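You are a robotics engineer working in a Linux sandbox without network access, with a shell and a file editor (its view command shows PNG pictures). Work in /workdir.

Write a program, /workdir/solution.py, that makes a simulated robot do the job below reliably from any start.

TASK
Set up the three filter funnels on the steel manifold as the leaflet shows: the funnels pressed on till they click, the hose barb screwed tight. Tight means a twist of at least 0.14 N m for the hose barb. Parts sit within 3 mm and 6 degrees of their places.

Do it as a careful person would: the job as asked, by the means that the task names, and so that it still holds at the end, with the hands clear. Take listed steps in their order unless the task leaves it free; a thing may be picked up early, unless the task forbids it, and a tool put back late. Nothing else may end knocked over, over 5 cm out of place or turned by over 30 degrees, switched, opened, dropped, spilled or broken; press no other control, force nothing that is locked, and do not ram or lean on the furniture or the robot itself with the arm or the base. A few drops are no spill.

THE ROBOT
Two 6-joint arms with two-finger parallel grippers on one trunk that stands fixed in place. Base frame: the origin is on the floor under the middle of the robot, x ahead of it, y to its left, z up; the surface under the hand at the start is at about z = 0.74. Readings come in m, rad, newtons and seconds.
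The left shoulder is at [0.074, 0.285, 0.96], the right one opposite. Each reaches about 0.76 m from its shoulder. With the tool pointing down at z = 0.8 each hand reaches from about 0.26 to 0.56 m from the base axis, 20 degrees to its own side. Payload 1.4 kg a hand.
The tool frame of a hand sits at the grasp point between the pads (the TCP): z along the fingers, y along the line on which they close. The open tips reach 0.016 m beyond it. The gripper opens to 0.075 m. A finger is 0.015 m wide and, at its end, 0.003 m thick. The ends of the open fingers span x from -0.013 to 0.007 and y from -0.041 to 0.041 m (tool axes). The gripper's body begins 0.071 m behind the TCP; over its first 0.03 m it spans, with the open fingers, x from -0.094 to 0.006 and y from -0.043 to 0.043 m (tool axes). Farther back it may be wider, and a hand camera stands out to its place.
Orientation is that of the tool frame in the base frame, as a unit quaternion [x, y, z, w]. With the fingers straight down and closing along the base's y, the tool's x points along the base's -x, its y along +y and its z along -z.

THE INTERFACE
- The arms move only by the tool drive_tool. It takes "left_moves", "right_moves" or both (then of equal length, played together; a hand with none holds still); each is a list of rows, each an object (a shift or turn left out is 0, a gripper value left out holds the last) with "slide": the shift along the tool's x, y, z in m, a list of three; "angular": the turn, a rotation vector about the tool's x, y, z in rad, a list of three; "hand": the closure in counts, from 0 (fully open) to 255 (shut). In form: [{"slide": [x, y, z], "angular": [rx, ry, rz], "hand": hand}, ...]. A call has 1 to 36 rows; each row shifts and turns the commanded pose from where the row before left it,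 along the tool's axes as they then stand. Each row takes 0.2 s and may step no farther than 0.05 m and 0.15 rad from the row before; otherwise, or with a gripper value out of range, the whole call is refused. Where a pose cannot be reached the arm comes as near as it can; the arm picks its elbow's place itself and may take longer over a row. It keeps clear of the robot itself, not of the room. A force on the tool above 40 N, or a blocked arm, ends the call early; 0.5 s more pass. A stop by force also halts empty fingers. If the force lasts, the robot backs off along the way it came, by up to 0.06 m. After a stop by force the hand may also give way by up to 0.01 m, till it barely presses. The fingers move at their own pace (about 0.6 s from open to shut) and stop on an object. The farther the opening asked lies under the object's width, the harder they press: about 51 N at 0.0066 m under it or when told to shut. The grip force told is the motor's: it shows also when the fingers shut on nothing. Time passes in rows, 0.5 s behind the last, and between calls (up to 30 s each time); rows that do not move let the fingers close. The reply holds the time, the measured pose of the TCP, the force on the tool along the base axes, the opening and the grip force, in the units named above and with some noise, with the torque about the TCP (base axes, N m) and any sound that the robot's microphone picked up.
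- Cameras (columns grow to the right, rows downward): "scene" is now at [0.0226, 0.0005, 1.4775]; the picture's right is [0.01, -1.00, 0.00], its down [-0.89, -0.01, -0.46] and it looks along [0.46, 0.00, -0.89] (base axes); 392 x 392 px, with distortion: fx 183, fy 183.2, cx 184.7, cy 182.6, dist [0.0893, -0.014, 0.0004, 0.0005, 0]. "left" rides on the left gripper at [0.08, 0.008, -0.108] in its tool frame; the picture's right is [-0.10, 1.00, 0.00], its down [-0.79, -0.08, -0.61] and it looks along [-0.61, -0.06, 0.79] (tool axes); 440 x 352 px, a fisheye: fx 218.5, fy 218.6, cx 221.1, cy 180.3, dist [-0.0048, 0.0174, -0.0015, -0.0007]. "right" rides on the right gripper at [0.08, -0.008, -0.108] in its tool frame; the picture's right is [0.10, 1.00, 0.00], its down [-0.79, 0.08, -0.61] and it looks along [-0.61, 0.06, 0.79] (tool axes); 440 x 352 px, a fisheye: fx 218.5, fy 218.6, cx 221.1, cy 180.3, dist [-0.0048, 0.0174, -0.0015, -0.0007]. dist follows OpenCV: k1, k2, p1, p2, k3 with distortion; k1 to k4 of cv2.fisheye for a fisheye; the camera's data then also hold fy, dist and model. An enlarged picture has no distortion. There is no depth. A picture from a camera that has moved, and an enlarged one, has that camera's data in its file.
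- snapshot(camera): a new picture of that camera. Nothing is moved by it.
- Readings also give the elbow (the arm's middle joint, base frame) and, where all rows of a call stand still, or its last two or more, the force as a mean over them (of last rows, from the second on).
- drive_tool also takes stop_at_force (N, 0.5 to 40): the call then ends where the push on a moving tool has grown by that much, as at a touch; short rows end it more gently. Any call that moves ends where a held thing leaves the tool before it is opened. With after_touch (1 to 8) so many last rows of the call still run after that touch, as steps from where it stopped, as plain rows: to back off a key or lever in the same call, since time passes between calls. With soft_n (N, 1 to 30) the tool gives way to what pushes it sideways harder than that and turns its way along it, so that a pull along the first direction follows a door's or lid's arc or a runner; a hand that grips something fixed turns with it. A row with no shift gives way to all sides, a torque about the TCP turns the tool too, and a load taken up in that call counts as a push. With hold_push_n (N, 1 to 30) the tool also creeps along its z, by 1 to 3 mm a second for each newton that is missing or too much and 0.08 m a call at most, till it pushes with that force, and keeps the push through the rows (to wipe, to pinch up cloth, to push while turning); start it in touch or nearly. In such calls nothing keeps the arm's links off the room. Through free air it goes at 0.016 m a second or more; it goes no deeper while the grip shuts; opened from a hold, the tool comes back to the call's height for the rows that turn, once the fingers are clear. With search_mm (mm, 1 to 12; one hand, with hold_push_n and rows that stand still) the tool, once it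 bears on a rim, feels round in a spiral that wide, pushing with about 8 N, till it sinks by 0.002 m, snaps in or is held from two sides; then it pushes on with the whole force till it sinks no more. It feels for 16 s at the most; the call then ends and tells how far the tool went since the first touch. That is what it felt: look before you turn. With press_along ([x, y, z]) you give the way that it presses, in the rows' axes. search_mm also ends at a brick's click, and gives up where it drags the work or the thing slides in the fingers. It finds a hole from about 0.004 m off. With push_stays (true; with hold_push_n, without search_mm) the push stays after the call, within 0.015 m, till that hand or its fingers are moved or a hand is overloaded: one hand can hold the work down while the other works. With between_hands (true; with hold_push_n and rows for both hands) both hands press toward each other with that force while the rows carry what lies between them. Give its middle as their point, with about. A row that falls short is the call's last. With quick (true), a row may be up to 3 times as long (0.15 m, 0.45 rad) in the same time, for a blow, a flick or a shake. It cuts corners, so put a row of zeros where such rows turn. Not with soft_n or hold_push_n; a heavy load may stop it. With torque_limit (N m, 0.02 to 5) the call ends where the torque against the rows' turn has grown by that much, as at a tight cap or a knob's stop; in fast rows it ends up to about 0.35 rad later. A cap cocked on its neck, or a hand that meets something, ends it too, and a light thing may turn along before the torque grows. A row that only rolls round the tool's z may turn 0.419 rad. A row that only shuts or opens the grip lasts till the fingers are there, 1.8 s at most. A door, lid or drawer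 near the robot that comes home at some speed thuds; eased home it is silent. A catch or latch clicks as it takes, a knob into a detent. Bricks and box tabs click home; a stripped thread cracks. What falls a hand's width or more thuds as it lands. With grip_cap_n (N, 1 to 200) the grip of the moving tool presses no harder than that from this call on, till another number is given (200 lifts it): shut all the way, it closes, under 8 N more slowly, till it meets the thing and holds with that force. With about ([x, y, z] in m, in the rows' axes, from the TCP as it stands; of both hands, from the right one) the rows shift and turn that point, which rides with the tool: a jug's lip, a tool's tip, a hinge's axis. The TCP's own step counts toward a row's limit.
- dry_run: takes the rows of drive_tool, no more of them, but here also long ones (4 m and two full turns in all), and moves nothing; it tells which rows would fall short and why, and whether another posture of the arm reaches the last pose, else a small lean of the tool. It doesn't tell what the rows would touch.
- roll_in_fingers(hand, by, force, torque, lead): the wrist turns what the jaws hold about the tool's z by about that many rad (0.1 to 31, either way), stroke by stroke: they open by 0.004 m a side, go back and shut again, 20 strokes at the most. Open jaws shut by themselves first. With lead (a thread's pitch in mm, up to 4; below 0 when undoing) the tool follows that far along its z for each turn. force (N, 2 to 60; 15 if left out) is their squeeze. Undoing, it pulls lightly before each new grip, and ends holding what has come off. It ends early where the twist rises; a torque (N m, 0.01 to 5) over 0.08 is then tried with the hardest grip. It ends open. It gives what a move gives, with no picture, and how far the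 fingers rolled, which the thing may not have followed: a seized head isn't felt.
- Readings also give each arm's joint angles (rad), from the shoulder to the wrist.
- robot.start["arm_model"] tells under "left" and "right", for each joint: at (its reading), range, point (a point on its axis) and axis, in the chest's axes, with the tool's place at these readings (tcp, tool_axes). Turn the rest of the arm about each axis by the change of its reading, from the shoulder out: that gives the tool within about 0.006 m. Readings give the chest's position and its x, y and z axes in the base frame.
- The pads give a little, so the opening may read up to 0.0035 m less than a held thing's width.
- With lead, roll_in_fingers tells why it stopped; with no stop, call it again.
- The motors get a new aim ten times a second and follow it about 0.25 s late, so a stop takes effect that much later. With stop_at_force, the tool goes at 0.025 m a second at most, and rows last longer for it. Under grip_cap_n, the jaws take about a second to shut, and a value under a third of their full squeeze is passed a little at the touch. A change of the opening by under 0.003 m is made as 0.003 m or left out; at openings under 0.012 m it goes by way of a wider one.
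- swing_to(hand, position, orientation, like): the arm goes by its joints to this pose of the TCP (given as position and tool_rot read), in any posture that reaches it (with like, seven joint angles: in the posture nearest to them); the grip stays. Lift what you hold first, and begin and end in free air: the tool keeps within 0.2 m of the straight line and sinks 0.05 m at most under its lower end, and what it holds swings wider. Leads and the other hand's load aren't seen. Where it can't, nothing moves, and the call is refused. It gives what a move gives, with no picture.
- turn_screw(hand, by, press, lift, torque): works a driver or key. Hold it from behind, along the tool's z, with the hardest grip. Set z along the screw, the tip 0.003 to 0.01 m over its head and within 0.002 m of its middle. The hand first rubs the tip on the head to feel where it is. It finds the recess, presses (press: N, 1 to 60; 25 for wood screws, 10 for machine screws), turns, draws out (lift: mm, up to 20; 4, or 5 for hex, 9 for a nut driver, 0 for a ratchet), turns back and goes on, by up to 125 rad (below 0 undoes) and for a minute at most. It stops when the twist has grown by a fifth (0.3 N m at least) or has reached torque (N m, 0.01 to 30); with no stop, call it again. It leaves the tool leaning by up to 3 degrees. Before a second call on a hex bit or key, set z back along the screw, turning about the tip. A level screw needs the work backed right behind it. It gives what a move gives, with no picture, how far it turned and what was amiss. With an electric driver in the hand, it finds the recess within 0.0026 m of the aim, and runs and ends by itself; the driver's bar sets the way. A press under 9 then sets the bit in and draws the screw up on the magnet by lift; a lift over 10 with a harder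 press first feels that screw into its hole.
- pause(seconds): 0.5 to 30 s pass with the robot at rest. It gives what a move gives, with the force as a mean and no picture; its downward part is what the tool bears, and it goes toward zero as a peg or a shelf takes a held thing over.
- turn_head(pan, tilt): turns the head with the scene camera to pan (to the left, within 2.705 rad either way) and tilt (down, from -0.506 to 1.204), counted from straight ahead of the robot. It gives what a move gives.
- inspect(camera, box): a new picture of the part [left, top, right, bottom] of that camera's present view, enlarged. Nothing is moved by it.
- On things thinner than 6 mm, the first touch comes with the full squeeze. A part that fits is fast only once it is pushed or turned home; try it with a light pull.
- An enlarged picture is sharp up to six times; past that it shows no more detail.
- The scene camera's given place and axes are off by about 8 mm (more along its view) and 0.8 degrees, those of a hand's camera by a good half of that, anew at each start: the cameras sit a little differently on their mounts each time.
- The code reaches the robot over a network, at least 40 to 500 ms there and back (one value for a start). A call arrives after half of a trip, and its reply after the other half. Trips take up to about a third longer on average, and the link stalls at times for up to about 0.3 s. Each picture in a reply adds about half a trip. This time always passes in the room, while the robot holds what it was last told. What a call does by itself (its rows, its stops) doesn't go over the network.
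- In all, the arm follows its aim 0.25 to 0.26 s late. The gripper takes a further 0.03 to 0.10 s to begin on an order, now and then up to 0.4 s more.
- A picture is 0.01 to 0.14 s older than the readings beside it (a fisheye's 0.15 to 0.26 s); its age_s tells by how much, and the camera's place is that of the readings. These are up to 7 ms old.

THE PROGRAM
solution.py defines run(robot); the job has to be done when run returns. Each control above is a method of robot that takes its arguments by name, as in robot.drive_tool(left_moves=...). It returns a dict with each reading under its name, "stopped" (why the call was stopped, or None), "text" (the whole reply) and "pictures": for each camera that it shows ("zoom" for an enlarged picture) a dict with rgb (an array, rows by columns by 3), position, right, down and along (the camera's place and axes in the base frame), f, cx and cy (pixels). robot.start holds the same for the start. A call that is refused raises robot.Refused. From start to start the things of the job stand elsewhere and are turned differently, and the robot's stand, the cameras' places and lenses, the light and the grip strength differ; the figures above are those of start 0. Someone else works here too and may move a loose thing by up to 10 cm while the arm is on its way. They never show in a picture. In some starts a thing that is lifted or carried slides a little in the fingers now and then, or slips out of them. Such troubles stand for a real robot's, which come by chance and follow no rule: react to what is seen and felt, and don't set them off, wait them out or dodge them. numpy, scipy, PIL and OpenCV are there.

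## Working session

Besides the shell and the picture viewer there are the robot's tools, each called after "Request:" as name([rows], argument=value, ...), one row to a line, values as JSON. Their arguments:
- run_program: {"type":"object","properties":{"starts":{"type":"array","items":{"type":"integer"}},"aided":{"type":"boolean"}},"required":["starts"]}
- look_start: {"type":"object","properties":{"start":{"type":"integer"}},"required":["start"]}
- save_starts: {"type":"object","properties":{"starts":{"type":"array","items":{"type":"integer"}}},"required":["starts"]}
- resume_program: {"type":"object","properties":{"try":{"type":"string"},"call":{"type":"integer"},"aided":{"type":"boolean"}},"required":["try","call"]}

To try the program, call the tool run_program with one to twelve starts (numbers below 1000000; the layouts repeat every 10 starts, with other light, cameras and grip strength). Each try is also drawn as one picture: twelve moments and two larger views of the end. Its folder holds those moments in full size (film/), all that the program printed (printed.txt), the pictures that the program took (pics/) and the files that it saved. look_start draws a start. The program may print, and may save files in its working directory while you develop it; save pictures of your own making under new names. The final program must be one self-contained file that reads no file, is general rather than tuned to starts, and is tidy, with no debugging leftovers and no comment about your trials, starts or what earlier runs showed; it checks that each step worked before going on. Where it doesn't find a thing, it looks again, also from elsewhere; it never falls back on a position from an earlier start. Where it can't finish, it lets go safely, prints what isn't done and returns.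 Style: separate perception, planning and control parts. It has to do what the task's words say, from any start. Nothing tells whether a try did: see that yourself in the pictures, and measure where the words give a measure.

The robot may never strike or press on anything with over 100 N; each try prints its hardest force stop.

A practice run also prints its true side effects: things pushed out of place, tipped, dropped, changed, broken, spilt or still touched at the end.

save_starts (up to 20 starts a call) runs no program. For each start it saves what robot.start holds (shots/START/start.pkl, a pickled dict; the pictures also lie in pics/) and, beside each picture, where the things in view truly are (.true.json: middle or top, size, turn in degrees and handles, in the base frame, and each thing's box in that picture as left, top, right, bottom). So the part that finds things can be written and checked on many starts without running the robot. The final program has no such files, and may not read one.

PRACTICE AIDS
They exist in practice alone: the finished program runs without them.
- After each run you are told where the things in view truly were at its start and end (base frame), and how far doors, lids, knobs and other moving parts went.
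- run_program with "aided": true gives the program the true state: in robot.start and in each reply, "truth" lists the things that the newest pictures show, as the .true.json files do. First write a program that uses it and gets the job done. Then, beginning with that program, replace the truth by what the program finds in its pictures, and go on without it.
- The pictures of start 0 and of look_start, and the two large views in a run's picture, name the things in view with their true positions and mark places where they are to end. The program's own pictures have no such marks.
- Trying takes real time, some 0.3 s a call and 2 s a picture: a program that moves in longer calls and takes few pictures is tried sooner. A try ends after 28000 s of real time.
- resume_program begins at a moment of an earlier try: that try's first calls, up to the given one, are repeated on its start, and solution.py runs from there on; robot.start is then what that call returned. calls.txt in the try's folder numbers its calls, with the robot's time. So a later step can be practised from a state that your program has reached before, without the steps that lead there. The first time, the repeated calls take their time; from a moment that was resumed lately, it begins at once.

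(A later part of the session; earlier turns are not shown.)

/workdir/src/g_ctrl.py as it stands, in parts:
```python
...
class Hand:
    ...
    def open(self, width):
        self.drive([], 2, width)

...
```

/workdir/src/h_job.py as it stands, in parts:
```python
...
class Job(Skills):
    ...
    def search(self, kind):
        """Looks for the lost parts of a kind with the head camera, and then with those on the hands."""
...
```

```bash
cd /workdir; sed -n 130,212p src/b_models.py
```

```text
class Arm:
    """Kinematics of one arm. Its joints: swivel, shoulder, elbow, wrist, side tilt and roll."""

    STIFFNESS = np.array([75, 75, 75, 11, 11, 11])   # N m / rad
    MOST_LAG, MOST_LASTING_LAG = 0.29, 0.17          # farther behind its aim, the tool counts as blocked
    LEAST_ELBOW_BEND = 0.2
    MOST_SWIVEL = 1.25                               # farther inward, the upper arm meets the trunk
    PLATFORM, GIRTH = (0.167, 0.912), 0.053          # its front and top; the upper arm's radius

    def __init__(self, model, chest):
        used = [j for j, axis in enumerate(model["axis"]) if norm(axis) > 0.5]
        points, axes = np.array(model["point"])[used] + chest, unit(np.array(model["axis"])[used])
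        tool = frame(model["tcp"] + chest, Rotation.from_matrix(np.transpose(model["tool_axes"])).as_matrix())
        wrist = points[5] + axes[5] * ((points[4] - points[5]) @ axes[5])
        self.base = level(points[0]) + points[1, 2] * UP
        self.offset = norm(points[1] - self.base)
        self.links = norm([points[2] - points[1], points[3] - points[2], wrist - points[3]], axis=1)
        self.tcp = (tool[:3, 3] - wrist) @ tool[:3, :3]
        q = self.joints(tool)
        sense = np.sign((self.screws(q)[3:].T * axes).sum(1))
        room = np.array(model["range"])[used] - np.array(model["at"])[used, None]
        self.stops = np.sort(q[:, None] + sense[:, None] * room)
        self.set_limits(np.zeros(6))

    def set_limits(self, offsets):
        """The stops bound the readings, and also the true angles, which are off from these by the offsets."""
        self.limits = self.stops - np.column_stack([np.minimum(offsets, 0), np.maximum(offsets, 0)])
        self.limits[2, 0] = self.LEAST_ELBOW_BEND
        self.limits[0] = np.sort(np.sign(self.base[1]) * np.array([-self.MOST_SWIVEL, np.pi / 2]))

    def joints(self, T):
        """Joint angles for tool poses; beyond reach, the elbow comes out straight."""
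        wrist = T[..., :3, 3] - T[..., :3, :3] @ self.tcp - self.base
        swivel = np.arctan2(wrist[..., 1], wrist[..., 0])
        R = spin(2, -swivel) @ T
        pitch = np.arctan2(R[..., 0, 2], R[..., 2, 2]) % (2 * np.pi)
        tilt, roll = np.arcsin(np.clip(-R[..., 1, 2], -1, 1)), np.arctan2(R[..., 1, 0], R[..., 1, 1])
        upper, fore, last = self.links
        out = np.hypot(wrist[..., 0], wrist[..., 1]) - self.offset - last * np.sin(pitch)
        up = wrist[..., 2] - last * np.cos(pitch)
        elbow = np.arccos(np.clip((out ** 2 + up ** 2 - upper ** 2 - fore ** 2) / (2 * upper * fore), -1, 1))
        shoulder = np.arctan2(out, up) - np.arctan2(fore * np.sin(elbow), upper + fore * np.cos(elbow))
        return np.stack([swivel, shoulder, elbow, pitch - shoulder - elbow, tilt, roll], -1)

    def knuckles(self, q):
        """The shoulder, the elbow and the two wrist points."""
        lean = np.cumsum(q[..., 1:4], -1)
        out = self.offset + np.insert(np.cumsum(self.links * np.sin(lean), -1), 0, 0, -1)
        up = np.insert(np.cumsum(self.links * np.cos(lean), -1), 0, 0, -1)
        return self.base + np.stack([out * np.cos(q[..., :1]), out * np.sin(q[..., :1]), up], -1)

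    def pose(self, q):
        T = spin(2, q[..., 0]) @ spin(1, q[..., 1:4].sum(-1)) @ spin(0, q[..., 4]) @ spin(2, q[..., 5])
        T[..., :3, 3] = self.knuckles(q)[..., 3, :] + T[..., :3, :3] @ self.tcp
        return T

    def screws(self, q):
        """The twist of the tool in the base frame per turn of each joint, as columns."""
        wrist = spin(2, q[..., 0]) @ spin(1, q[..., 1:4].sum(-1))
        across = wrist[..., :3, 1]
        axes = np.stack([0 * across + UP, across, across, across, wrist[..., :3, 0], self.pose(q)[..., :3, 2]], -2)
        points = np.insert(self.knuckles(q)[..., [0, 1, 2, 3, 3], :], 0, self.base, -2)
        return np.concatenate([np.cross(points, axes), axes], -1).swapaxes(-1, -2)

    def room(self, q):
        """How far the nearest joint is from its limit."""
        return np.minimum(q - self.limits[:, 0], self.limits[:, 1] - q).min(-1)

    def within(self, q, margin=0.04):
        """The nearest posture that keeps off the joints' limits."""
        return np.clip(q, *(self.limits + (margin, -margin)).T)

    def lag(self, q, aim):
        return norm((self.pose(aim) - self.pose(q))[..., :3, 3], axis=-1)

    def clearance(self, q):
        """How far the hand is from the room that is kept free round the robot's platform and upper arm."""
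        T, knuckles = self.pose(q), self.knuckles(q)
        points = hand_corners(FULL_OPENING) @ T[..., :3, :3].swapaxes(-1, -2) + T[..., None, :3, 3]
        upper, out = knuckles[..., 1:2, :] - knuckles[..., :1, :], points - knuckles[..., :1, :]
        along = np.clip((out * upper).sum(-1, keepdims=True) / self.links[0] ** 2, 0, 1)
        from_platform = np.maximum(points[..., 0] - self.PLATFORM[0], points[..., 2] - self.PLATFORM[1])
        return np.minimum(from_platform, norm(out - along * upper, axis=-1) - self.GIRTH).min(-1)
```

```bash
cd /workdir && grep -n "class Tool" -A75 src/d_pic.py; cat src/f_plan.py
```

```text
186:class Tool:
187-    """Where a gripper truly is: its reading, corrected by what the cameras taught about the arm."""
188-
189-    PLAY = np.array([0.1, 0.04, 0.05, 0.1, 0.15, 0.2]) * DEG
190-    BACKLASH = np.array([0.13, 0, 0, 0, 0.05, 0.1]) * DEG
191-    USUAL = np.array([0, 0.5, 1.2, 1.1, 0, 0])
192-
193-    def __init__(self, belief, arm, told, width):
194-        self.belief, self.arm, self.width = belief, arm, width
195-        self.q, self.base, self.slack = arm.joints(told), np.eye(4), np.zeros(6)
196-        self.weights = np.concatenate([np.zeros(18), np.array([0.8, 0.5, 0.9, 0.15]) * DEG])
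197-        offsets, gains, sags = [0.5, 1.5, 1.5, 3, 1.5, 2.5], [0.15, 0.3, 0.3, 0.3, 0.3, 0.15], [0.8, 0.3, 0.3, 0.12]
198-        self.span = belief.enrol(self, np.concatenate([self.PLAY, np.array(offsets + gains + sags) * DEG,
199-                                                       doubt((12, 6, 8), (0.3, 0.7, 0.5))]))
200-        self._refresh()
201-        B = (adjoint(inv(self.pose)) @ self.screws())[:3]
202-        belief.update(B, B @ belief.cov @ B.T, np.zeros(3), np.eye(3) / (7 * MM) ** 2)
203-
204-    def _terms(self, q):
205-        """Joint errors per unit of each weight: play, offsets, gains and sag under gravity."""
206-        terms = np.zeros(q.shape + (22,))
207-        j, pitch = np.arange(6), q[..., 1:4].sum(-1)
208-        hand_out, hand_aside = np.sin(pitch) * (0.4 + 0.6 * np.cos(q[..., 4])), np.cos(pitch) * np.sin(q[..., 4])
209-        terms[..., j, j] = terms[..., j, j + 6] = 1
210-        terms[..., j, j + 12] = q - self.USUAL
211-        terms[..., 2, 18] = np.sin(q[..., 1] + q[..., 2]) - 0.9
212-        terms[..., 2, 19] = terms[..., 3, 20] = hand_out
213-        terms[..., 4, 20], terms[..., 4, 21] = 0.6 * hand_aside, np.tanh(hand_aside / 0.06)
214-        return terms
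215-
216-    def poses(self, q):
217-        """True poses at joint readings q."""
218-        return self.base @ self.arm.pose(q + self._terms(q) @ self.weights + self.slack)
219-
220-    def joints(self, poses):
221-        """Joint readings at which the tool truly has these poses."""
222-        q = true = self.arm.joints(inv(self.base) @ poses)
223-        for _ in range(2):
224-            q = true - self._terms(q) @ self.weights - self.slack
225-        return q
226-
227-    def lean(self, q, force, point):
228-        """How far the aim has to lie beyond readings q for the tool to press straight down at a point."""
229-        screws = adjoint(self.base) @ self.arm.screws(q + self._terms(q) @ self.weights)
230-        return -force * np.concatenate([UP, np.cross(point, UP)]) @ screws / Arm.STIFFNESS
231-
232-    def _refresh(self):
233-        self.pose = self.poses(self.q)
234-
235-    def follow(self, q):
236-        """The joints have moved on to q, so the play in them has settled anew."""
237-        keep = np.exp(-np.abs(q - self.q) / 0.05)
238-        self.belief.loosen(slice(self.span.start, self.span.start + 6), self.PLAY * np.sqrt(1 - keep ** 2), keep)
239-        self.weights[:6] *= keep
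240-        self.slack = np.clip(self.slack - 0.5 * (q - self.q), -self.BACKLASH, self.BACKLASH)
241-        self.q = q
242-        self._refresh()
243-
244-    def correct(self, step):
245-        self.weights = self.weights + step[:22]
246-        self.arm.set_limits(self.weights[6:12])
247-        self.base = self.base @ frame(self.arm.base) @ twist(step[22:]) @ frame(-self.arm.base)
248-        self._refresh()
249-
250-    def screws(self):
251-        J, terms = np.zeros((6, len(self.belief.cov))), self._terms(self.q)
252-        joints = adjoint(self.base) @ self.arm.screws(self.q + terms @ self.weights)
253-        J[:, self.span] = np.hstack([joints @ terms, adjoint(self.base @ frame(self.arm.base))])
254-        return J
255-
256-    @property
257-    def shape(self):
258-        return finger_outline(self.width)
259-
260-    def solids(self, whole=True):
261-        """Shapes and poses of the fingers and, if asked, of the whole hand and arm."""


# ----------------------------------------------------------------------------
# Planning
# ----------------------------------------------------------------------------
class Planner:
    """Chooses grips, resting places and paths from what the world knows."""

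    TURNS = spin(2, np.arange(0, 360, 7.5) * DEG)
    GAPES = ((18 * MM, 0.0), (7 * MM, 1.0))   # how much wider than a part the fingers open, and its cost
    TUCKS = ((0.3, 1.3, 1.2, 0, 0), (0, 1.5, 1.2, 0, 0))   # postures, but for the swivel, that clear all on the table
    RESTAGING_COST = 3
    STROKE_OPENING = 42 * MM

    def __init__(self, world):
        self.world, self.snags = world, {side: [] for side in SIDES}

    def freedom(self, side, q, width, part=None, carried=None, margin=MM):
        """For each posture, the least clearance of the hand as a multiple of what it needs.

        `part` is no obstacle; with `carried`, its pose in the tool frame, it moves along.
        """
        world, tool = self.world, self.world.tools[side]
        solids = [(shape, end * width / 2 * EY) for end, shape in FINGERS.items()] + [(PALM, np.zeros(3))]
        skin = np.vstack([shape.skin + at for shape, at in solids]
                         + ([] if carried is None else [carry(carried, part.shape.skin)]))

        def need(points):
            return margin + 0.045 * np.hypot(points[..., 0], points[..., 2] - 10 * MM)

        T = tool.poses(q)
        points, needs = skin @ T[:, :3, :3].transpose(0, 2, 1) + T[:, None, :3, 3], need(skin)
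        gaps = np.minimum(points[..., 2] - TABLE_HEIGHT, world.leaflet_distance(points))
        wrists, free = tool.arm.knuckles(q)[:, 2:], np.full(len(q), 9.0)
        for thing in world.things():
            if thing is part:
                continue
            back, hull = inv(thing.pose), carry(thing.pose, thing.shape.skin)
            give = 2 * MM if thing.state == "loose" else 0
            near = points[..., 2] < hull[:, 2].max() + 0.03
            near[near] = ((points[near] > hull.min(0) - 0.03) & (points[near] < hull.max(0) + 0.03)).all(-1)
            gaps[near] = np.minimum(gaps[near], thing.shape.distance(carry(back, points[near])) + give)
            wrist_gaps = thing.shape.distance(carry(back, wrists.reshape(-1, 3))).reshape(-1, 2).min(1)
            free = np.minimum(free, (wrist_gaps - 0.05) / (margin + 0.01))
            close = near.any(1)
            if close.any() and thing is not world.board:
                inside = (hull - T[close, None, :3, 3]) @ T[close, :3, :3]
                pokes = np.full(inside.shape[:2], 1.0)
                for shape, at in solids:
                    near = ((inside > shape.low + at - 0.02) & (inside < shape.high + at + 0.02)).all(-1)
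                    pokes[near] = np.minimum(pokes[near], shape.distance(inside[near] - at) + give)
                free[close] = np.minimum(free[close], (pokes / need(inside)).min(1))
        return np.minimum(free, (gaps / needs).min(1))

    def strain(self, side, q):
        """The cost of postures: high near the arm's limits and where a step has failed, endless beyond the limits."""
        arm = self.world.tools[side].arm
        room = np.array(arm.room(q))
        room[room > 0] = np.minimum(room[room > 0], 8 * arm.clearance(q[room > 0]))
        stretch = ramp(-q[..., 2], -0.95, -0.2)
        cost = 2 * ramp(-room, -0.3, 0) ** 2 + 4 * stretch ** 2 + 0.8 * q[..., 4] ** 2 + 0.1 * q[..., 5] ** 2
        for snag in self.snags[side]:
            cost += ramp(-norm(q - snag, axis=-1), -0.9, -0.2)
        return np.where((room > 0.04) & (abs(q[..., 4]) < 1.15), cost, np.inf)

    def holds(self, side, part, pose, locals_, width, push=0.0):
        """For each pose in the tool frame: cost, tool pose and opening of the best way to hold a part at a pose."""
        tool = self.world.tools[side]
        T = pose @ self.TURNS @ np.linalg.inv(locals_)[:, None]
        costs, extra, openings = np.full((3, *T.shape[:2]), np.inf)
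        clear = (T[..., 2, :3] @ hand_corners(width).T).min(-1) + T[..., 2, 3] > TABLE_HEIGHT
        q = np.zeros((*clear.shape, 6))
        q[clear] = tool.joints(T[clear])
        raised, pressing = tool.joints(shifted(T[clear], 0.05 * UP)), q[clear] + tool.lean(q[clear], push, pose[:3, 3])
        lag = tool.arm.lag(q[clear], pressing) / Arm.MOST_LAG
        costs[clear] = (self.strain(side, np.array([q[clear], raised, pressing])).mean(0)
                        + np.where(lag < 1, 3 * ramp(lag, 0.6, 1) ** 2, np.inf))
        for gape, price in self.GAPES:
            todo, opening = costs + price < (costs + extra).min(1, keepdims=True), min(width + gape, FULL_OPENING)
            if todo.any():
                free = self.freedom(side, q[todo], opening, part)
                cost = np.where(free > 1, price + 2 * ramp(-free, -3.5, -1) ** 2, np.inf)
                openings[todo] = np.where(cost < extra[todo], opening, openings[todo])
                extra[todo] = np.minimum(cost, extra[todo])
        best = np.arange(len(T)), (costs + extra).argmin(1)
        return (costs + extra)[best], T[best], openings[best]

    def options(self, part, pose, push=0.0):
        """The cost of each grip on a part at a pose, with a row for each hand."""
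        grips_ = np.array(part.kind.grips)
        widths = np.array([grip.width for grip in grips_])
        costs = np.zeros((len(SIDES), len(grips_)))
        for (row, side), width in itertools.product(enumerate(SIDES), set(widths)):
            some = widths == width
            costs[row, some] = self.holds(side, part, pose, [grip.local for grip in grips_[some]], width, push)[0]
        return costs + [grip.cost / 2 for grip in grips_]

    def hemmed_in(self, points):
        """Which points a hand can hardly get at once the funnels stand."""
        x, y, _ = (points - self.world.manifold.pose[:3, 3]).T
        return (x > -0.06) & (abs(y) < 0.16)

    def early_fetch(self):
        """A part to fetch before the work begins: one that may roll off the table, or one that would get hemmed in."""
        board, loose = self.world.board, [part for part in self.world.loose() if not part.fetched]
        rolling = [part for part in loose if part.kind is FUNNEL and abs(part.pose[2, 2]) < 0.5
                   and carry(inv(board.pose), part.middle)[0] < board.shape.low[0] + 0.012]
        hemmed = [part for part in loose if part.kind in (LID, BARB) and self.hemmed_in(part.middle)]
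        return next(iter(rolling + hemmed), None)

    def stages(self, part):
        """Ways to leave a part on a free spot of the board: (cost, its pose when let go, its pose at rest)."""
        world, kind, board = self.world, part.kind, self.world.board
        edge = board.shape.high - part.shape.reach - 0.01
        grid = np.array([(x, y, 0) for x in np.arange(-edge[0], edge[0], 0.02) for y in np.arange(-edge[1], edge[1], 0.02)])
        spots = carry(board.pose, grid)
        others = [carry(thing.pose, thing.shape.skin) for thing in world.things() if thing not in (part, board)]
        others = np.vstack(others + [carry(board.pose, board.shape.skin[board.shape.skin[:, 2] > MM])])
        room = norm(spots[:, None, :2] - others[:, :2], axis=-1).min(1) - part.shape.reach
        costs = ramp(-room, -0.05, 0) ** 2 + abs(spots[:, 1]) + 0.3 * ramp(abs(grid[:, 0]), 0.07, 0.13)
        costs[(room < 0.008) | self.hemmed_in(spots)] = np.inf
        for _ in range(12):
            spot, cost = spots[costs.argmin()], costs.min()
            costs[norm(spots - spot, axis=1) < 0.06] = np.inf
            for tilt in kind.stands:
                yield from ((cost, pose, pose) for pose in world.rest_poses(kind, tilt, spot, 8))
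            for pose, rest in zip(*[world.rest_poses(kind, tilt * DEG, spot, 8) for tilt in kind.topple or ()]):
                yield from ((cost + 3 + 100 * drop, shifted(pose, drop * UP), rest) for drop in (0.002, 0.018, 0.034))

    def next_task(self):
        """The next kind of part and its place: in the leaflet's order, and from the far end of the manifold."""
        world = self.world
        for kind in STEPS:
            places = [place for place in kind.places if kind not in [part.kind for part in world.stack(place)]]
            if places:
                middle = np.mean([part.middle for part in world.parts if part.kind is kind and part.state != "seated"], 0)
                return kind, max(places, key=lambda place: norm(world.seat(kind, place)[:3, 3] - middle))
        return None

    def fitting(self, part, seat):
        """The cost of each grip for fitting a part into its seat, with a row for each hand."""
        kind = part.kind
        costs = self.options(part, seat, push=kind.push)
        if kind is not BARB:
            return costs + [0.4 * ((grip.pitch / DEG - 15) / 40) ** 2 for grip in kind.grips]
        sweeps = np.array([[self.stroke(side, part, seat, grip.local)[1] * (grip.pitch > 0) for grip in kind.grips]
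                           for side in SIDES]) * np.isfinite(costs)
        return np.where(sweeps > 0.5 * sweeps.max(), 6 * (1 - sweeps / max(sweeps.max(), DEG)), np.inf)

    def route(self, parts, seat, direct=True):
        """Picks the part to bring to a seat: (part, hand, grip, where to put it down first or None)."""
        goal = self.fitting(parts[0], seat)
        starts = {part: self.options(part, part.pose) for part in parts}
        plans = [(start + (goal if direct else np.inf), part, None) for part, start in starts.items()]
        for part, start in sorted(starts.items(), key=lambda item: item[1].min()):
            if self.RESTAGING_COST + start.min() + goal.min() < min(plan[0].min() for plan in plans):
                plans += [(start + onward, part, stage) for onward, stage in self.detours(part, goal)]
        costs, part, stage = min(plans, key=lambda plan: plan[0].min())
        if costs.min() == np.inf:
            raise Stuck(f"no way was found to bring a {part.kind.name} to its place")
        row, column = np.unravel_index(costs.argmin(), costs.shape)
        return part, list(SIDES)[row], part.kind.grips[column], stage

    def detours(self, part, goal):
        """For each stage, what it costs with each grip to go there and on to the goal, with one more stage at most."""
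        upright, stages, detours = part.pose[2, 2] > -0.2, [], []
        for cost, pose, rest in self.stages(part):
            if pose is rest or not upright:
                put = self.options(part, pose)
                take = put if pose is rest or put.min() == np.inf else self.options(part, rest)
                stages.append((self.RESTAGING_COST + cost + put, take, pose))
        for _ in range(2):
            detours += [(put + (take + goal).min(), pose) for put, take, pose in stages]
            goal = np.min([onward for onward, _ in detours], 0)
        return detours

    def refuge(self, side, part, width):
        """The easiest stage for a part as it sits in the fingers."""
        return min(self.stages(part), key=lambda stage: stage[0] + self.holds(side, part, stage[1], [part.local], width)[0][0])[1]

    def viewpoint(self, point, sides=SIDES, bearing=None):
        """A hand and a pose from which its camera looks down at a point, if so asked from a bearing."""
        cameras = np.array([frame(point) @ self.TURNS[::2] @ spin(0, np.pi + lean * DEG) @ frame(-distance * UP)
                            for lean in (-15, 0, 15, 30, 45, 60) for distance in (0.22, 0.28, 0.34)]).reshape(-1, 4, 4)
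        wanted = UP if bearing is None else unit(UP + 0.7 * heading(bearing))
        views = []
        for side in sides:
            poses = cameras @ inv(self.world.mounts[side])
            q = self.world.tools[side].joints(poses)
            costs = self.strain(side, q) + 8 * norm(cameras[:, :3, 3] - point - 0.22 * wanted, axis=1)
            costs[self.freedom(side, q, FULL_OPENING, margin=0.03) < 1] = np.inf
            views.append((costs.min(), side, poses[costs.argmin()]))
        cost, side, pose = min(views, key=lambda view: view[0])
        return (side, pose) if cost < np.inf else None

    def hold(self, side, part, pose, local, width, push=0.0):
        """The tool pose and the opening for taking or leaving a part at a pose."""
        costs, poses, openings = self.holds(side, part, pose, [local], width, push)
        if costs[0] == np.inf:
            raise Stuck(f"the {side} hand has no room to hold the {part.kind.name} there")
        return poses[0], openings[0]

    def stroke(self, side, part, pose, local):
        """The longest free clockwise sweep of a hand round a part's axis: (first tool pose, angle)."""
        T = pose @ self.TURNS[::-1] @ inv(local)
        q = self.world.tools[side].joints(T)
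        free = self.strain(side, q) < 2
        if free.any():
            free[free] = self.freedom(side, q[free], self.STROKE_OPENING, part) > 1.6
        free, q = np.tile(free, 2), np.tile(q, (2, 1))
        linked = free[1:] & free[:-1] & (abs(np.diff(q, axis=0)).max(1) < 0.5)
        steps = [np.append(linked[k:], False).argmin() for k in range(len(T))]
        return T[np.argmax(steps)], max(steps) * 2 * np.pi / len(T)

    def standoff(self, side, pose, width, part):
        """The tool pose from which open fingers reach a part best, or to which they leave it."""
        tool = self.world.tools[side]
        up = unit(UP - pose[2, 1] * pose[:3, 1])
        best = (-np.inf, None)
        for back in (0, 0.4, 1, 3):
            wanted = shifted(pose, 0.06 * unit(up - back * pose[:3, 2]))
            q = np.linspace(tool.joints(pose), tool.arm.within(tool.joints(wanted), 0.05), 5)[1:]
            reached = tool.poses(q[-1])
            cost = 0.2 * back + min(self.strain(side, q[-1]), 9) + norm((reached - wanted)[:3, 3]) / (3 * MM)
            best = max(best, (min(self.freedom(side, q, width, part).min(), 4) - cost, reached), key=lambda way: way[0])
        return best[1]

    def ways(self, tool, goal):
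        """Chains of postures from a hand's present one to a goal: ever higher, and drawn in on the way."""
        ends = tool.poses(np.array([tool.q, goal]))
        far = norm(level((ends[1] - ends[0])[:3, 3])) > 0.04
        lowest = 0.22 if self.world.lost() else 0.13 if far else 0
        for height in [TABLE_HEIGHT + height for height in (0, 0.13, 0.17, 0.22, 0.27, 0.33) if height >= lowest]:
            lifted = np.array([shifted(T, max(height - T[2, 3], 0) * UP) for T in ends])
            first, last = tool.arm.within(tool.joints(lifted))
            yield [tool.q, first, last, goal]
            for bend in (0, -0.06, 0.06) if far else ():
                middle = frame(lifted[:, :3, 3].mean(0) + bend * EX, tool.poses((first + last) / 2)[:3, :3])
                yield [tool.q, first, tool.arm.within(tool.joints(middle)), last, goal]
        for rise, tuck in itertools.product((0.03, 0.08, 0), self.TUCKS):
            first, last = tool.arm.within(tool.joints(shifted(ends, rise * UP)))
            yield [tool.q, first, np.append(first[0], tuck), np.append(last[0], tuck), last, goal]

    def path(self, side, goal, width, part=None):
        """Postures that lead the hand, and the part in it, freely from where it is to a goal posture."""
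        tool, best = self.world.tools[side], (-np.inf, None)
        carried = None if part is None else part.local
        enough = min(1, 0.95 * self.freedom(side, np.array([tool.q, goal]), width, part, carried, 0.014).min())
        for corners in self.ways(tool, goal):
            way = np.vstack([np.linspace(a, b, 2 + int(abs(b - a).max() / 0.04)) for a, b in zip(corners, corners[1:])])
            if tool.arm.clearance(way).min() > min(2 * MM, tool.arm.clearance(tool.q) - MM):
                free = self.freedom(side, way, width, part, carried, 0.014).min()
                if free >= enough:
                    return corners[1:]
                best = max(best, (free, corners[1:]), key=lambda way: way[0])
        if best[0] < min(0.15, enough - 0.1):
            raise Stuck(f"the {side} hand has no free path")
        return best[1]
```

```bash
cd /workdir && cat > dev/ins.py <<'E'
import re,glob,sys
for f in sorted(sum([glob.glob('/workdir/runs/%s*/printed.txt'%r) for r in sys.argv[2:]],[])):
    L=open(f).read().split('\n'); kind=''; last=None; out=[]
    for i,l in enumerate(L):
        if l.startswith('PICK'): kind=l
        if sys.argv[1] not in kind: continue
        if l.startswith('INSERT'): out.append('\n   I '+re.search(r'(left|right) pitch \S+',kind).group(0))
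        m=re.search(r'settle off \[(.*?)\]',l)
        if m:
            v=[float(x) for x in m.group(1).split()]
            if ' pic ' in L[i-1] and 'settle off' in L[i-2]: out.append('(%.1f,%.1f)>(%.1f,%.1f|%.1f)'%(*last[:2],*v))
            last=v
    print(f.split('/')[3],' '.join(out))
E
python3 dev/ins.py barb 02; python3 dev/ins.py support 027 028
```

```text
020_start0 
020_start4 
021_start1 
   I right pitch 60 (0.9,-1.5)>(-0.3,-1.3|4.8)
021_start7 
022_start2 
   I right pitch 60 (-0.7,1.2)>(1.9,0.2|10.4) (0.5,0.2)>(1.8,1.4|10.3) (1.1,0.9)>(3.1,1.5|10.2) (-0.6,0.8)>(1.7,1.9|9.9) (0.1,-0.2)>(-1.0,-2.3|5.0)
022_start3 
022_start5 
022_start7 
023_start15 
023_start5 
024_start15 
024_start5 
025_start15 
026_start15 
027_start3 
027_start5 
   I right pitch 60 (0.9,-0.7)>(-0.2,-2.8|5.5)
027_start6 
   I right pitch 60 (1.1,-0.8)>(0.4,-0.9|5.7)
027_start7 
   I right pitch 60 (0.9,-1.0)>(2.5,-0.2|9.9) (0.4,0.1)>(1.4,0.6|10.3) (-0.8,-0.3)>(3.2,2.3|9.9) (-0.0,0.6)>(2.2,0.3|9.7) (0.3,0.2)>(-0.0,-1.5|5.9)
028_start0 
   I right pitch 60 (0.1,0.1)>(-0.4,-0.5|6.6)
028_start3 
   I right pitch 60 (0.3,0.0)>(3.5,0.5|10.3) (-0.8,-0.4)>(2.4,1.1|10.3) (0.9,0.1)>(5.3,0.9|10.4) (0.3,0.5)>(2.1,2.3|10.0) (0.6,0.5)>(1.5,1.5|9.9) 
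   I right pitch 60 (-0.0,-0.0)>(0.2,-0.6|5.1)
028_start8 
   I right pitch 60 (1.5,-1.0)>(3.8,0.4|10.1) (-1.6,-0.6)>(3.5,1.0|9.8) (0.4,-0.2)>(4.2,1.7|10.1) (0.9,0.5)>(0.8,1.9|9.8) (-1.2,0.1)>(0.3,1.6|10.0) 
   I right pitch 60 (1.1,0.3)>(1.8,1.4|9.7) (-0.5,-0.2)>(1.9,1.1|9.7) (-0.7,0.8)>(3.9,0.6|10.1) (0.2,-0.2)>(2.6,0.9|9.7) (1.0,-0.1)>(0.3,0.1|8.5) 
   I right pitch 60 (0.3,0.8)>(1.5,1.3|9.5) (-0.5,0.8)>(1.3,0.7|9.2) (-0.6,0.5)>(3.2,0.3|10.1) (-0.9,-0.8)>(1.1,0.7|9.5) (-0.2,0.3)>(0.7,-0.5|7.0)
028_start9 
   I right pitch 60 
   I right pitch 60 (0.4,0.9)>(3.0,2.3|10.4) (0.9,0.1)>(3.3,0.8|10.3) (0.3,0.1)>(4.8,1.1|10.2) (-0.0,0.5)>(0.3,3.9|10.2) (1.3,0.9)>(-0.0,-1.3|8.9) 
   I right pitch 60 
   I right pitch 60 (-0.2,0.4)>(-0.6,0.4|5.9)
027_start3 
   I left pitch 20 (-0.5,0.3)>(0.6,0.5|7.8) 
   I right pitch 15 (1.5,-0.2)>(-1.0,-2.3|5.8) 
   I left pitch 15 (-2.0,1.4)>(-0.1,0.2|7.2)
027_start5 
   I right pitch 35 (-0.4,1.0)>(1.0,-0.4|10.6) (1.4,0.1)>(0.0,0.5|9.6) 
   I left pitch 35 (0.2,1.5)>(-0.5,0.6|5.1) 
   I left pitch 45 (-0.3,0.7)>(-0.4,-0.1|8.0)
027_start6 
   I right pitch 25 (-0.3,-0.1)>(0.1,0.1|7.8) 
   I left pitch 30 (-0.4,-0.1)>(-0.3,0.2|6.9) 
   I left pitch 20 (-0.7,-0.2)>(0.3,0.2|8.7)
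027_start7 
   I right pitch 35 (0.3,0.4)>(-0.1,0.6|5.9) 
   I left pitch 40 (-0.9,0.1)>(0.7,0.4|7.8) 
   I right pitch 45 (-0.3,-1.3)>(2.1,-1.0|8.7)
028_start0 
   I right pitch 20 (-1.0,0.1)>(0.8,-0.3|9.5) 
   I left pitch 20 (0.2,0.8)>(0.6,0.0|8.7) 
   I left pitch 10 (-1.5,0.1)>(-0.4,0.5|5.7)
028_start3 
   I left pitch 15 (-1.0,1.0)>(0.4,-0.2|7.5) 
   I right pitch 15 (-0.7,1.1)>(0.7,-0.7|9.5) 
   I left pitch 25 (-0.5,0.0)>(-0.3,-0.6|6.1)
028_start8 
   I left pitch 25 (0.5,0.3)>(0.7,0.2|9.0) 
   I right pitch 20 (-0.7,0.1)>(0.0,0.2|7.5) 
   I right pitch 10 (1.5,0.2)>(-0.3,-0.5|7.4)
028_start9 
   I left pitch 20 (-0.0,0.2)>(-0.4,0.7|4.7) 
   I right pitch 10 (0.6,-0.6)>(-0.3,-0.2|8.9) 
   I left pitch 30 (0.9,0.7)>(-0.3,0.8|6.6)
```

```bash
cd /workdir && cat src/e_world.py
```

```text
def surface_samples(kind, eye):
    """Points spread over the side of a part that eye sees, and the colour of each."""
    view = axis_frame(kind.shape.middle, kind.shape.middle - eye)
    steps = np.linspace(-1, 1, 12) * kind.shape.reach
    rays = carry(view, [(x, y, 0) for x in steps for y in steps]) - eye
    depths = np.array([pierce(cylinder, eye, eye + 2 * rays, -1 * MM) for cylinder in kind.shape.cylinders])
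    colours = np.array([Picture.COLOURS.index(colour) if colour else -1 for colour in kind.paint])[depths.argmin(0)]
    hit = (depths.min(0) < 1) & (colours >= 0)
    return eye + 2 * rays[hit] * depths.min(0)[hit, None], colours[hit]


def resting(shape, tilt, yaw, spot):
    """The pose of a shape that lies with its middle over a spot on the floor."""
    T = spin(2, yaw) @ spin(1, tilt)
    return shifted(T, spot - level(carry(T, shape.middle)) - carry(T, shape.skin)[:, 2].min() * UP)


class Overhead(Picture):
    """The part of a picture round a spot, redrawn as if the camera looked straight down."""

    def __init__(self, picture, camera, spot, radius, pixel):
        self.camera, self.spot, self.pixel = frame(camera[:3, 3], np.diag([1, -1, -1])), spot, pixel
        half = int(radius / pixel)
        steps = np.arange(-half, half + 1) * pixel
        plane = carry(inv(camera), spot + steps[:, None] * EX - steps[:, None, None] * EY)
        rgb = cv2.remap(picture.rgb, picture.project(plane).astype(np.float32), None, cv2.INTER_LINEAR,
                        borderMode=cv2.BORDER_REPLICATE)
        x, y, height = carry(inv(self.camera), spot) / pixel
        super().__init__(dict(rgb=rgb, f=height, cx=half - x, cy=half - y, position=camera[:3, 3],
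                              right=EX, down=-EY, along=-UP))
        valid = picture.shows(picture.project(plane[::2, ::2])) & (plane[::2, ::2, 2] > 0)
        self.edges, self.tints = self.edge_maps(2) * valid, self.colour_maps()[:, ::2, ::2] * valid

    def likeness(self, shape, pose, reach, kind=None):
        """How well a shape fits here, for each shift of its pose by up to `reach` cells."""
        u, normals = Sighting(self, self.camera, shape, pose, spacing=6).project()
        score = slide_template(self.edges, direction_bins(normals), u / 2, reach) / max(len(u), 1)
        if kind:
            points, colours = surface_samples(kind, carry(inv(pose), self.camera[:3, 3]))
            u = self.project(carry(inv(self.camera) @ pose, points))
            score = (score + 0.1) * (slide_template(self.tints, colours, u / 2, reach) / max(len(u), 1)) ** 2
        return score

    def search(self, shape, poses, radius, count, kind=None):
        """The best few fits, apart from each other, of these poses shifted by up to `radius`."""
        reach = int(radius / self.pixel / 2)
        scores = np.array([self.likeness(shape, pose, reach, kind) for pose in poses])
        best, found = scores.max(0), []
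        for _ in range(count):
            row, column = np.unravel_index(best.argmax(), best.shape)
            pose = poses[scores[:, row, column].argmax()]
            scale = 2 * (self.camera[2, 3] - carry(pose, shape.middle)[2]) / self.f[0]
            found.append((best[row, column], shifted(pose, scale * np.array([column - reach, reach - row, 0]))))
            cv2.circle(best, (int(column), int(row)), int(0.7 * shape.reach / self.pixel), 0, -1)
        return found


def told_pose(reply, side):
    return frame(reply[side + "_position"], Rotation.from_quat(reply[side + "_tool_rot"]).as_matrix())


class World:
    """All that is known of the room and the robot, kept up to date from pictures."""

    LEAST_EDGE_POINTS = 14

    def __init__(self, start):
        self.belief = belief = Belief()
        self.lenses = {name: Picture(data) for name, data in start["pictures"].items()}
        self.cameras = {"scene": Body(belief, self.lenses["scene"].told, doubt((6, 6, 10), 0.7))}
        self.tools, self.mounts = {}, {}
        for side in SIDES:
            arm, told = Arm(start["arm_model"][side], np.array(start["chest position"])), told_pose(start, side)
            self.tools[side] = Tool(belief, arm, told, start[side + "_width"])
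            self.mounts[side] = inv(told) @ self.lenses[side].told
            self.cameras[side] = Body(belief, self.mounts[side], doubt((3.5, 3.5, 7), 0.4), self.tools[side])
        self.board, self.manifold = Thing(belief, board_shape()), Thing(belief, manifold_shape())
        self.parts = [Thing(belief, kind.shape, kind) for kind in STEPS for _ in kind.places]

    def things(self):
        return [thing for thing in [self.manifold, self.board] + self.parts if thing.state != "lost"]

    def lost(self):
        return [thing for thing in [self.manifold, self.board] + self.parts if thing.state == "lost"]

    def loose(self):
        return [part for part in self.parts if part.state == "loose"]

    def assembly(self):
        """The manifold and the parts that are seated on it."""
        return [self.manifold] + [part for part in self.parts if part.state == "seated"]

    def stack(self, place):
        """The parts that are seated at a place on the manifold, from the bottom up."""
        return [part for part in self.parts if part.state == "seated" and abs(part.local[1, 3] - place) < 0.02]

    def seat(self, kind, place):
        """The pose of a part that sits on what is under it at a place."""
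        pose = self.manifold.pose @ frame([0, place, kind.seat])
        for below in [part for part in self.stack(place) if part.kind.seat < kind.seat][-1:]:
            pose[:2, 3] = carry(below.pose, below.kind.height * UP)[:2]
        return pose

    def set_seated(self, part, place):
        part.put(self.seat(part.kind, place), doubt(0.5, 0.5), self.manifold)
        part.state = "seated"

    def floor(self, point):
        """The spot on the board or on the table under a point."""
        on_board = self.board.state != "lost" and (abs(carry(inv(self.board.pose), point)) < self.board.shape.high)[:2].all()
        return level(point) + (TABLE_HEIGHT + BOARD_THICKNESS * on_board) * UP

    def leaflet_distance(self, points):
        """How far points are from the room that the leaflet takes up behind the board."""
        return LEAFLET - (points - self.board.pose[:3, 3]) @ self.board.pose[:3, 0]

    def screens(self, name, body):
        """The shapes, with their poses, that may stand between a camera and a body."""
        solids = [(thing.shape, thing.pose) for thing in self.things() if thing not in (body, self.board)]
        solids += [solid for side, tool in self.tools.items() if tool is not body for solid in tool.solids(side != name)]
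        eye = self.cameras[name].pose[:3, 3]
        middles = np.array([carry(pose, shape.middle) for shape, pose in solids + [(body.shape, body.pose)]]) - eye
        reaches = np.array([shape.reach for shape, _ in solids] + [body.shape.reach]) / norm(middles, axis=1)
        spans = np.where(reaches < 1, np.arcsin(np.minimum(reaches, 1)), np.pi)
        apart = np.arccos(np.clip(unit(middles) @ unit(middles[-1]), -1, 1))
        return [solid for solid, near in zip(solids, apart < spans + spans[-1]) if near]

    def sight(self, name, picture, body):
        return Sighting(picture, self.cameras[name].pose, body.shape, body.pose, self.screens(name, body))

    def tint(self, name, picture, part, pose):
        """How well the colours in a picture agree with a part at this pose."""
        camera = self.cameras[name].pose
        points, colours = surface_samples(part.kind, carry(inv(pose), camera[:3, 3]))
        u = picture.project(carry(inv(camera) @ pose, points))
        seen = picture.shows(u) & unscreened(camera[:3, 3], carry(pose, points), self.screens(name, part))
        columns, rows = np.round(u[seen]).astype(int).T
        return picture.colour_maps()[colours[seen], rows, columns].mean() if seen.any() else 1.0

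    def fit(self, name, picture, bodies):
        """Fits together those of the bodies that a picture should show; None if there are none."""
        sightings = {body: self.sight(name, picture, body) for body in bodies}
        sightings = {body: s for body, s in sightings.items() if len(s.points) >= self.LEAST_EDGE_POINTS}
        if not sightings:
            return None
        camera = self.cameras[name].screws()
        B = np.vstack([adjoint(inv(body.pose)) @ (body.screws() - camera) for body in sightings])
        misfit = [doubt(0.15, 0.15 * MM / body.shape.reach / DEG) for body in sightings]
        fit = EdgeFit(list(sightings.values()), B @ self.belief.cov @ B.T + np.diag(np.concatenate(misfit) ** 2))
        fit.B, fit.share = B, np.mean([s.share for s in sightings.values()])
        return fit

    def accept(self, fit):
        self.belief.update(fit.B, fit.spread, fit.z, fit.information)

    def review(self, name, picture, thing):
        """Marks a thing as lost if a picture should show it clearly and doesn't."""
        if norm(thing.middle - self.cameras[name].pose[:3, 3]) < 0.33:
            fit = self.fit(name, picture, [thing])
            if fit and fit.share > 0.6 and fit.quality < 0.38:
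                thing.state = "lost"

    def haunts(self):
        """Spots round which to look for lost parts: where they were last, and all over the table."""
        return ([self.floor(part.middle) for part in self.lost() if part.seen],
                list(carry(self.board.pose, [(x, y, 0) for y in (0, -0.22, 0.22, -0.44, 0.44) for x in (0.1, -0.11)])))

    def sits(self, part, place):
        """Whether a part is where it belongs."""
        return part.near(self.seat(part.kind, place), 3 * MM, 5 * DEG)

    def find_fixtures(self, name, picture):
        """Looks for the board, and for the manifold on it, in a wide picture."""
        for thing, radius, pixel, ends in ((self.board, 0.3, 3 * MM, (0,)), (self.manifold, 0.15, 2 * MM, (0, 180))):
            if thing.state == "lost":
                guess = frame([0.47, 0, TABLE_HEIGHT + BOARD_THICKNESS]) if thing is self.board else self.board.pose
                view = Overhead(picture, self.cameras[name].pose, guess[:3, 3], radius + thing.shape.reach, pixel)
                poses = [guess @ spin(2, (yaw + end) * DEG) for yaw in range(-44, 45, 2) for end in ends]
                score, pose = view.search(thing.shape, poses, radius, 1)[0]
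                thing.put(pose, doubt((6, 6, 0.1), (0.03, 0.03, 1.5)))
                fit = self.fit(name, picture, [thing])
                if score < 0.3 or not fit or fit.quality < 0.45:
                    return False
                self.accept(fit)
                thing.state = "fixed"
        return True

    def rest_poses(self, kind, tilt, spot, turns):
        yaws = np.linspace(0, 2 * np.pi, turns if np.sin(tilt) > 0.01 else 1, endpoint=False)
        return [resting(kind.shape, tilt, yaw, self.floor(spot)) for yaw in yaws]

    def find_parts(self, name, tiles, radius):
        """Looks for the lost parts in tiles: pictures, each with the spot round which to look."""
        views = [(picture, Overhead(picture, self.cameras[name].pose, self.floor(spot), radius + 0.05, MM))
                 for picture, spot in tiles]
        for kind in sorted(STEPS, key=lambda kind: -kind.radius):
            lost, guesses = [part for part in self.lost() if part.kind is kind], []
            for picture, view in views if lost else []:
                poses = [pose for tilt in kind.rests for pose in self.rest_poses(kind, tilt, view.spot, 12)]
                guesses += [(score, carry(pose, kind.shape.middle), picture, view)
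                            for score, pose in view.search(kind.shape, poses, radius, 4, kind) if score > 0.1]
            for _, spot, picture, view in sorted(guesses, key=lambda guess: -guess[0])[:16]:
                if lost and self.gap(spot[None]) > 0.4 * kind.radius:
                    if self.confirm(name, picture, lost[-1], self.guesses(view, kind, spot), overlap=5 * MM):
                        lost.pop()

    def gap(self, points):
        """How near some points come to the things on the table."""
        return min(thing.shape.distance(carry(inv(thing.pose), points)).min()
                   for thing in self.things() if thing is not self.board)

    def guesses(self, view, kind, spot):
        """The ways in which a part may lie at a spot, each with a bonus for being likely."""
        found = []
        for rank, tilt in enumerate(kind.rests):
            poses = self.rest_poses(kind, tilt, spot, 24)
            found += [(*view.search(kind.shape, poses[k:k + 12], 0.016, 1, kind)[0], rank) for k in range(0, len(poses), 12)]
        best = max(score for score, _, _ in found)
        return [(0.1 * score - 0.07 * rank, pose) for score, pose, rank in found if score > 0.5 * best]

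    def confirm(self, name, picture, part, guesses, least=0.6, overlap=np.inf):
        """Tries some poses of a loose part and takes the best. If that isn't convincing, the part is lost."""
        part.state, before, sigma, fits = "lost", part.pose, doubt((4, 4, 3), 5), []
        for bonus, pose in guesses:
            part.put(pose, sigma)
            fit = self.fit(name, picture, [part])
            if fit:
                fits.append((fit.quality + bonus - 0.005 * fit.surprise, fit, pose))
        if fits:
            _, fit, guess = max(fits, key=lambda fit: fit[0])
            part.put(guess, sigma)
            pose = guess @ twist(fit.z)
            if (fit.share > 0.65 and fit.quality > least and self.tint(name, picture, part, pose) > 0.55
                    and self.gap(carry(pose, part.shape.skin)) > -overlap):
                self.accept(fit)
                part.state, part.seen = "loose", True
                return True
        part.put(before, sigma)
        return False
```

```bash
cd /workdir && cat src/a_geom.py | sed -n 1,135p
```

```text
"""Sets up three filter funnels and a hose barb on a steel manifold."""
import itertools

import cv2
import numpy as np
from scipy.spatial import ConvexHull
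from scipy.spatial.transform import Rotation


class Stuck(Exception):
    """A step can't be done as things stand."""


# ----------------------------------------------------------------------------
# Geometry
# ----------------------------------------------------------------------------
MM = 0.001
DEG = np.pi / 180
EX, EY, UP = np.eye(3)
norm = np.linalg.norm


def unit(v):
    v = np.asarray(v, float)
    return v / (norm(v, axis=-1, keepdims=True) + 1e-12)


def rot(w):
    return cv2.Rodrigues(np.asarray(w, float))[0]


def rotvec(R):
    w = 0.5 * np.array([R[2, 1] - R[1, 2], R[0, 2] - R[2, 0], R[1, 0] - R[0, 1]])
    sin, cos = norm(w), 0.5 * (R[0, 0] + R[1, 1] + R[2, 2] - 1)
    if cos < -0.9:
        return Rotation.from_matrix(R).as_rotvec()
    return w * (np.arctan2(sin, cos) / sin if sin > 1e-9 else 1.0)


def frame(p=(0, 0, 0), R=np.eye(3)):
    T = np.eye(4)
    T[:3, :3], T[:3, 3] = R, p
    return T


def inv(T):
    return frame(-T[:3, 3] @ T[:3, :3], T[:3, :3].T)


def carry(T, points):
    return np.asarray(points) @ T[:3, :3].T + T[:3, 3]


def twist(x):
    """The frame made by the shift x[:3] and the rotation vector x[3:]."""
    return frame(x[:3], rot(x[3:]))


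def untwist(T):
    return np.concatenate([T[:3, 3], rotvec(T[:3, :3])])


def shifted(T, d):
    T = np.array(T)
    T[..., :3, 3] += d
    return T


def turned(T, w, about):
    """T turned by the rotation vector w round a point."""
    R = rot(w)
    return frame(about + R @ (T[:3, 3] - about), R @ T[:3, :3])


def swing(a, b):
    """The least rotation vector that takes direction a to direction b."""
    w = np.cross(a, b)
    if norm(w) < 1e-9:
        w = np.cross(a, EX if abs(a[0]) < 0.9 else EY)
    return unit(w) * angle(a, b)


def angle(a, b):
    return np.arctan2(norm(np.cross(a, b)), np.dot(a, b))


def axis_frame(p, axis):
    return frame(p, rot(swing(UP, axis)))


def heading(yaw):
    return np.array([np.cos(yaw), np.sin(yaw), 0.0])


def level(v):
    return np.array([v[0], v[1], 0.0])


def wrap(a):
    return (a + np.pi) % (2 * np.pi) - np.pi


def ramp(x, low, high):
    return np.clip((x - low) / (high - low), 0, 1)


def adjoint(T):
    """The matrix that takes a twist in T's own axes to a twist in the outer frame."""
    A = np.zeros((6, 6))
    A[:3, :3] = A[3:, 3:] = T[:3, :3]
    A[:3, 3:] = np.cross(T[:3, 3], T[:3, :3].T).T
    return A


def spin(axis, angles):
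    """Frames turned about one coordinate axis (0, 1 or 2), one for each angle."""
    i, j = (axis + 1) % 3, (axis + 2) % 3
    T = np.zeros(np.shape(angles) + (4, 4))
    T[..., axis, axis] = T[..., 3, 3] = 1
    T[..., i, i] = T[..., j, j] = np.cos(angles)
    T[..., j, i] = np.sin(angles)
    T[..., i, j] = -T[..., j, i]
    return T


def between(A, B, shares):
    """Frames on the straight way from A to B."""
    w = rotvec(A[:3, :3].T @ B[:3, :3])
    return np.array([frame(A[:3, 3] + s * (B - A)[:3, 3], A[:3, :3] @ rot(s * w)) for s in shares])


def pierce(cylinder, eye, points, grow):
    """The share of the way from eye to each point at which it enters a cylinder; 1 if it doesn't."""
    at, z0, z1, r = cylinder
    e, d = (eye - at[:3, 3]) @ at[:3, :3], (points - eye) @ at[:3, :3] + 1e-12
```

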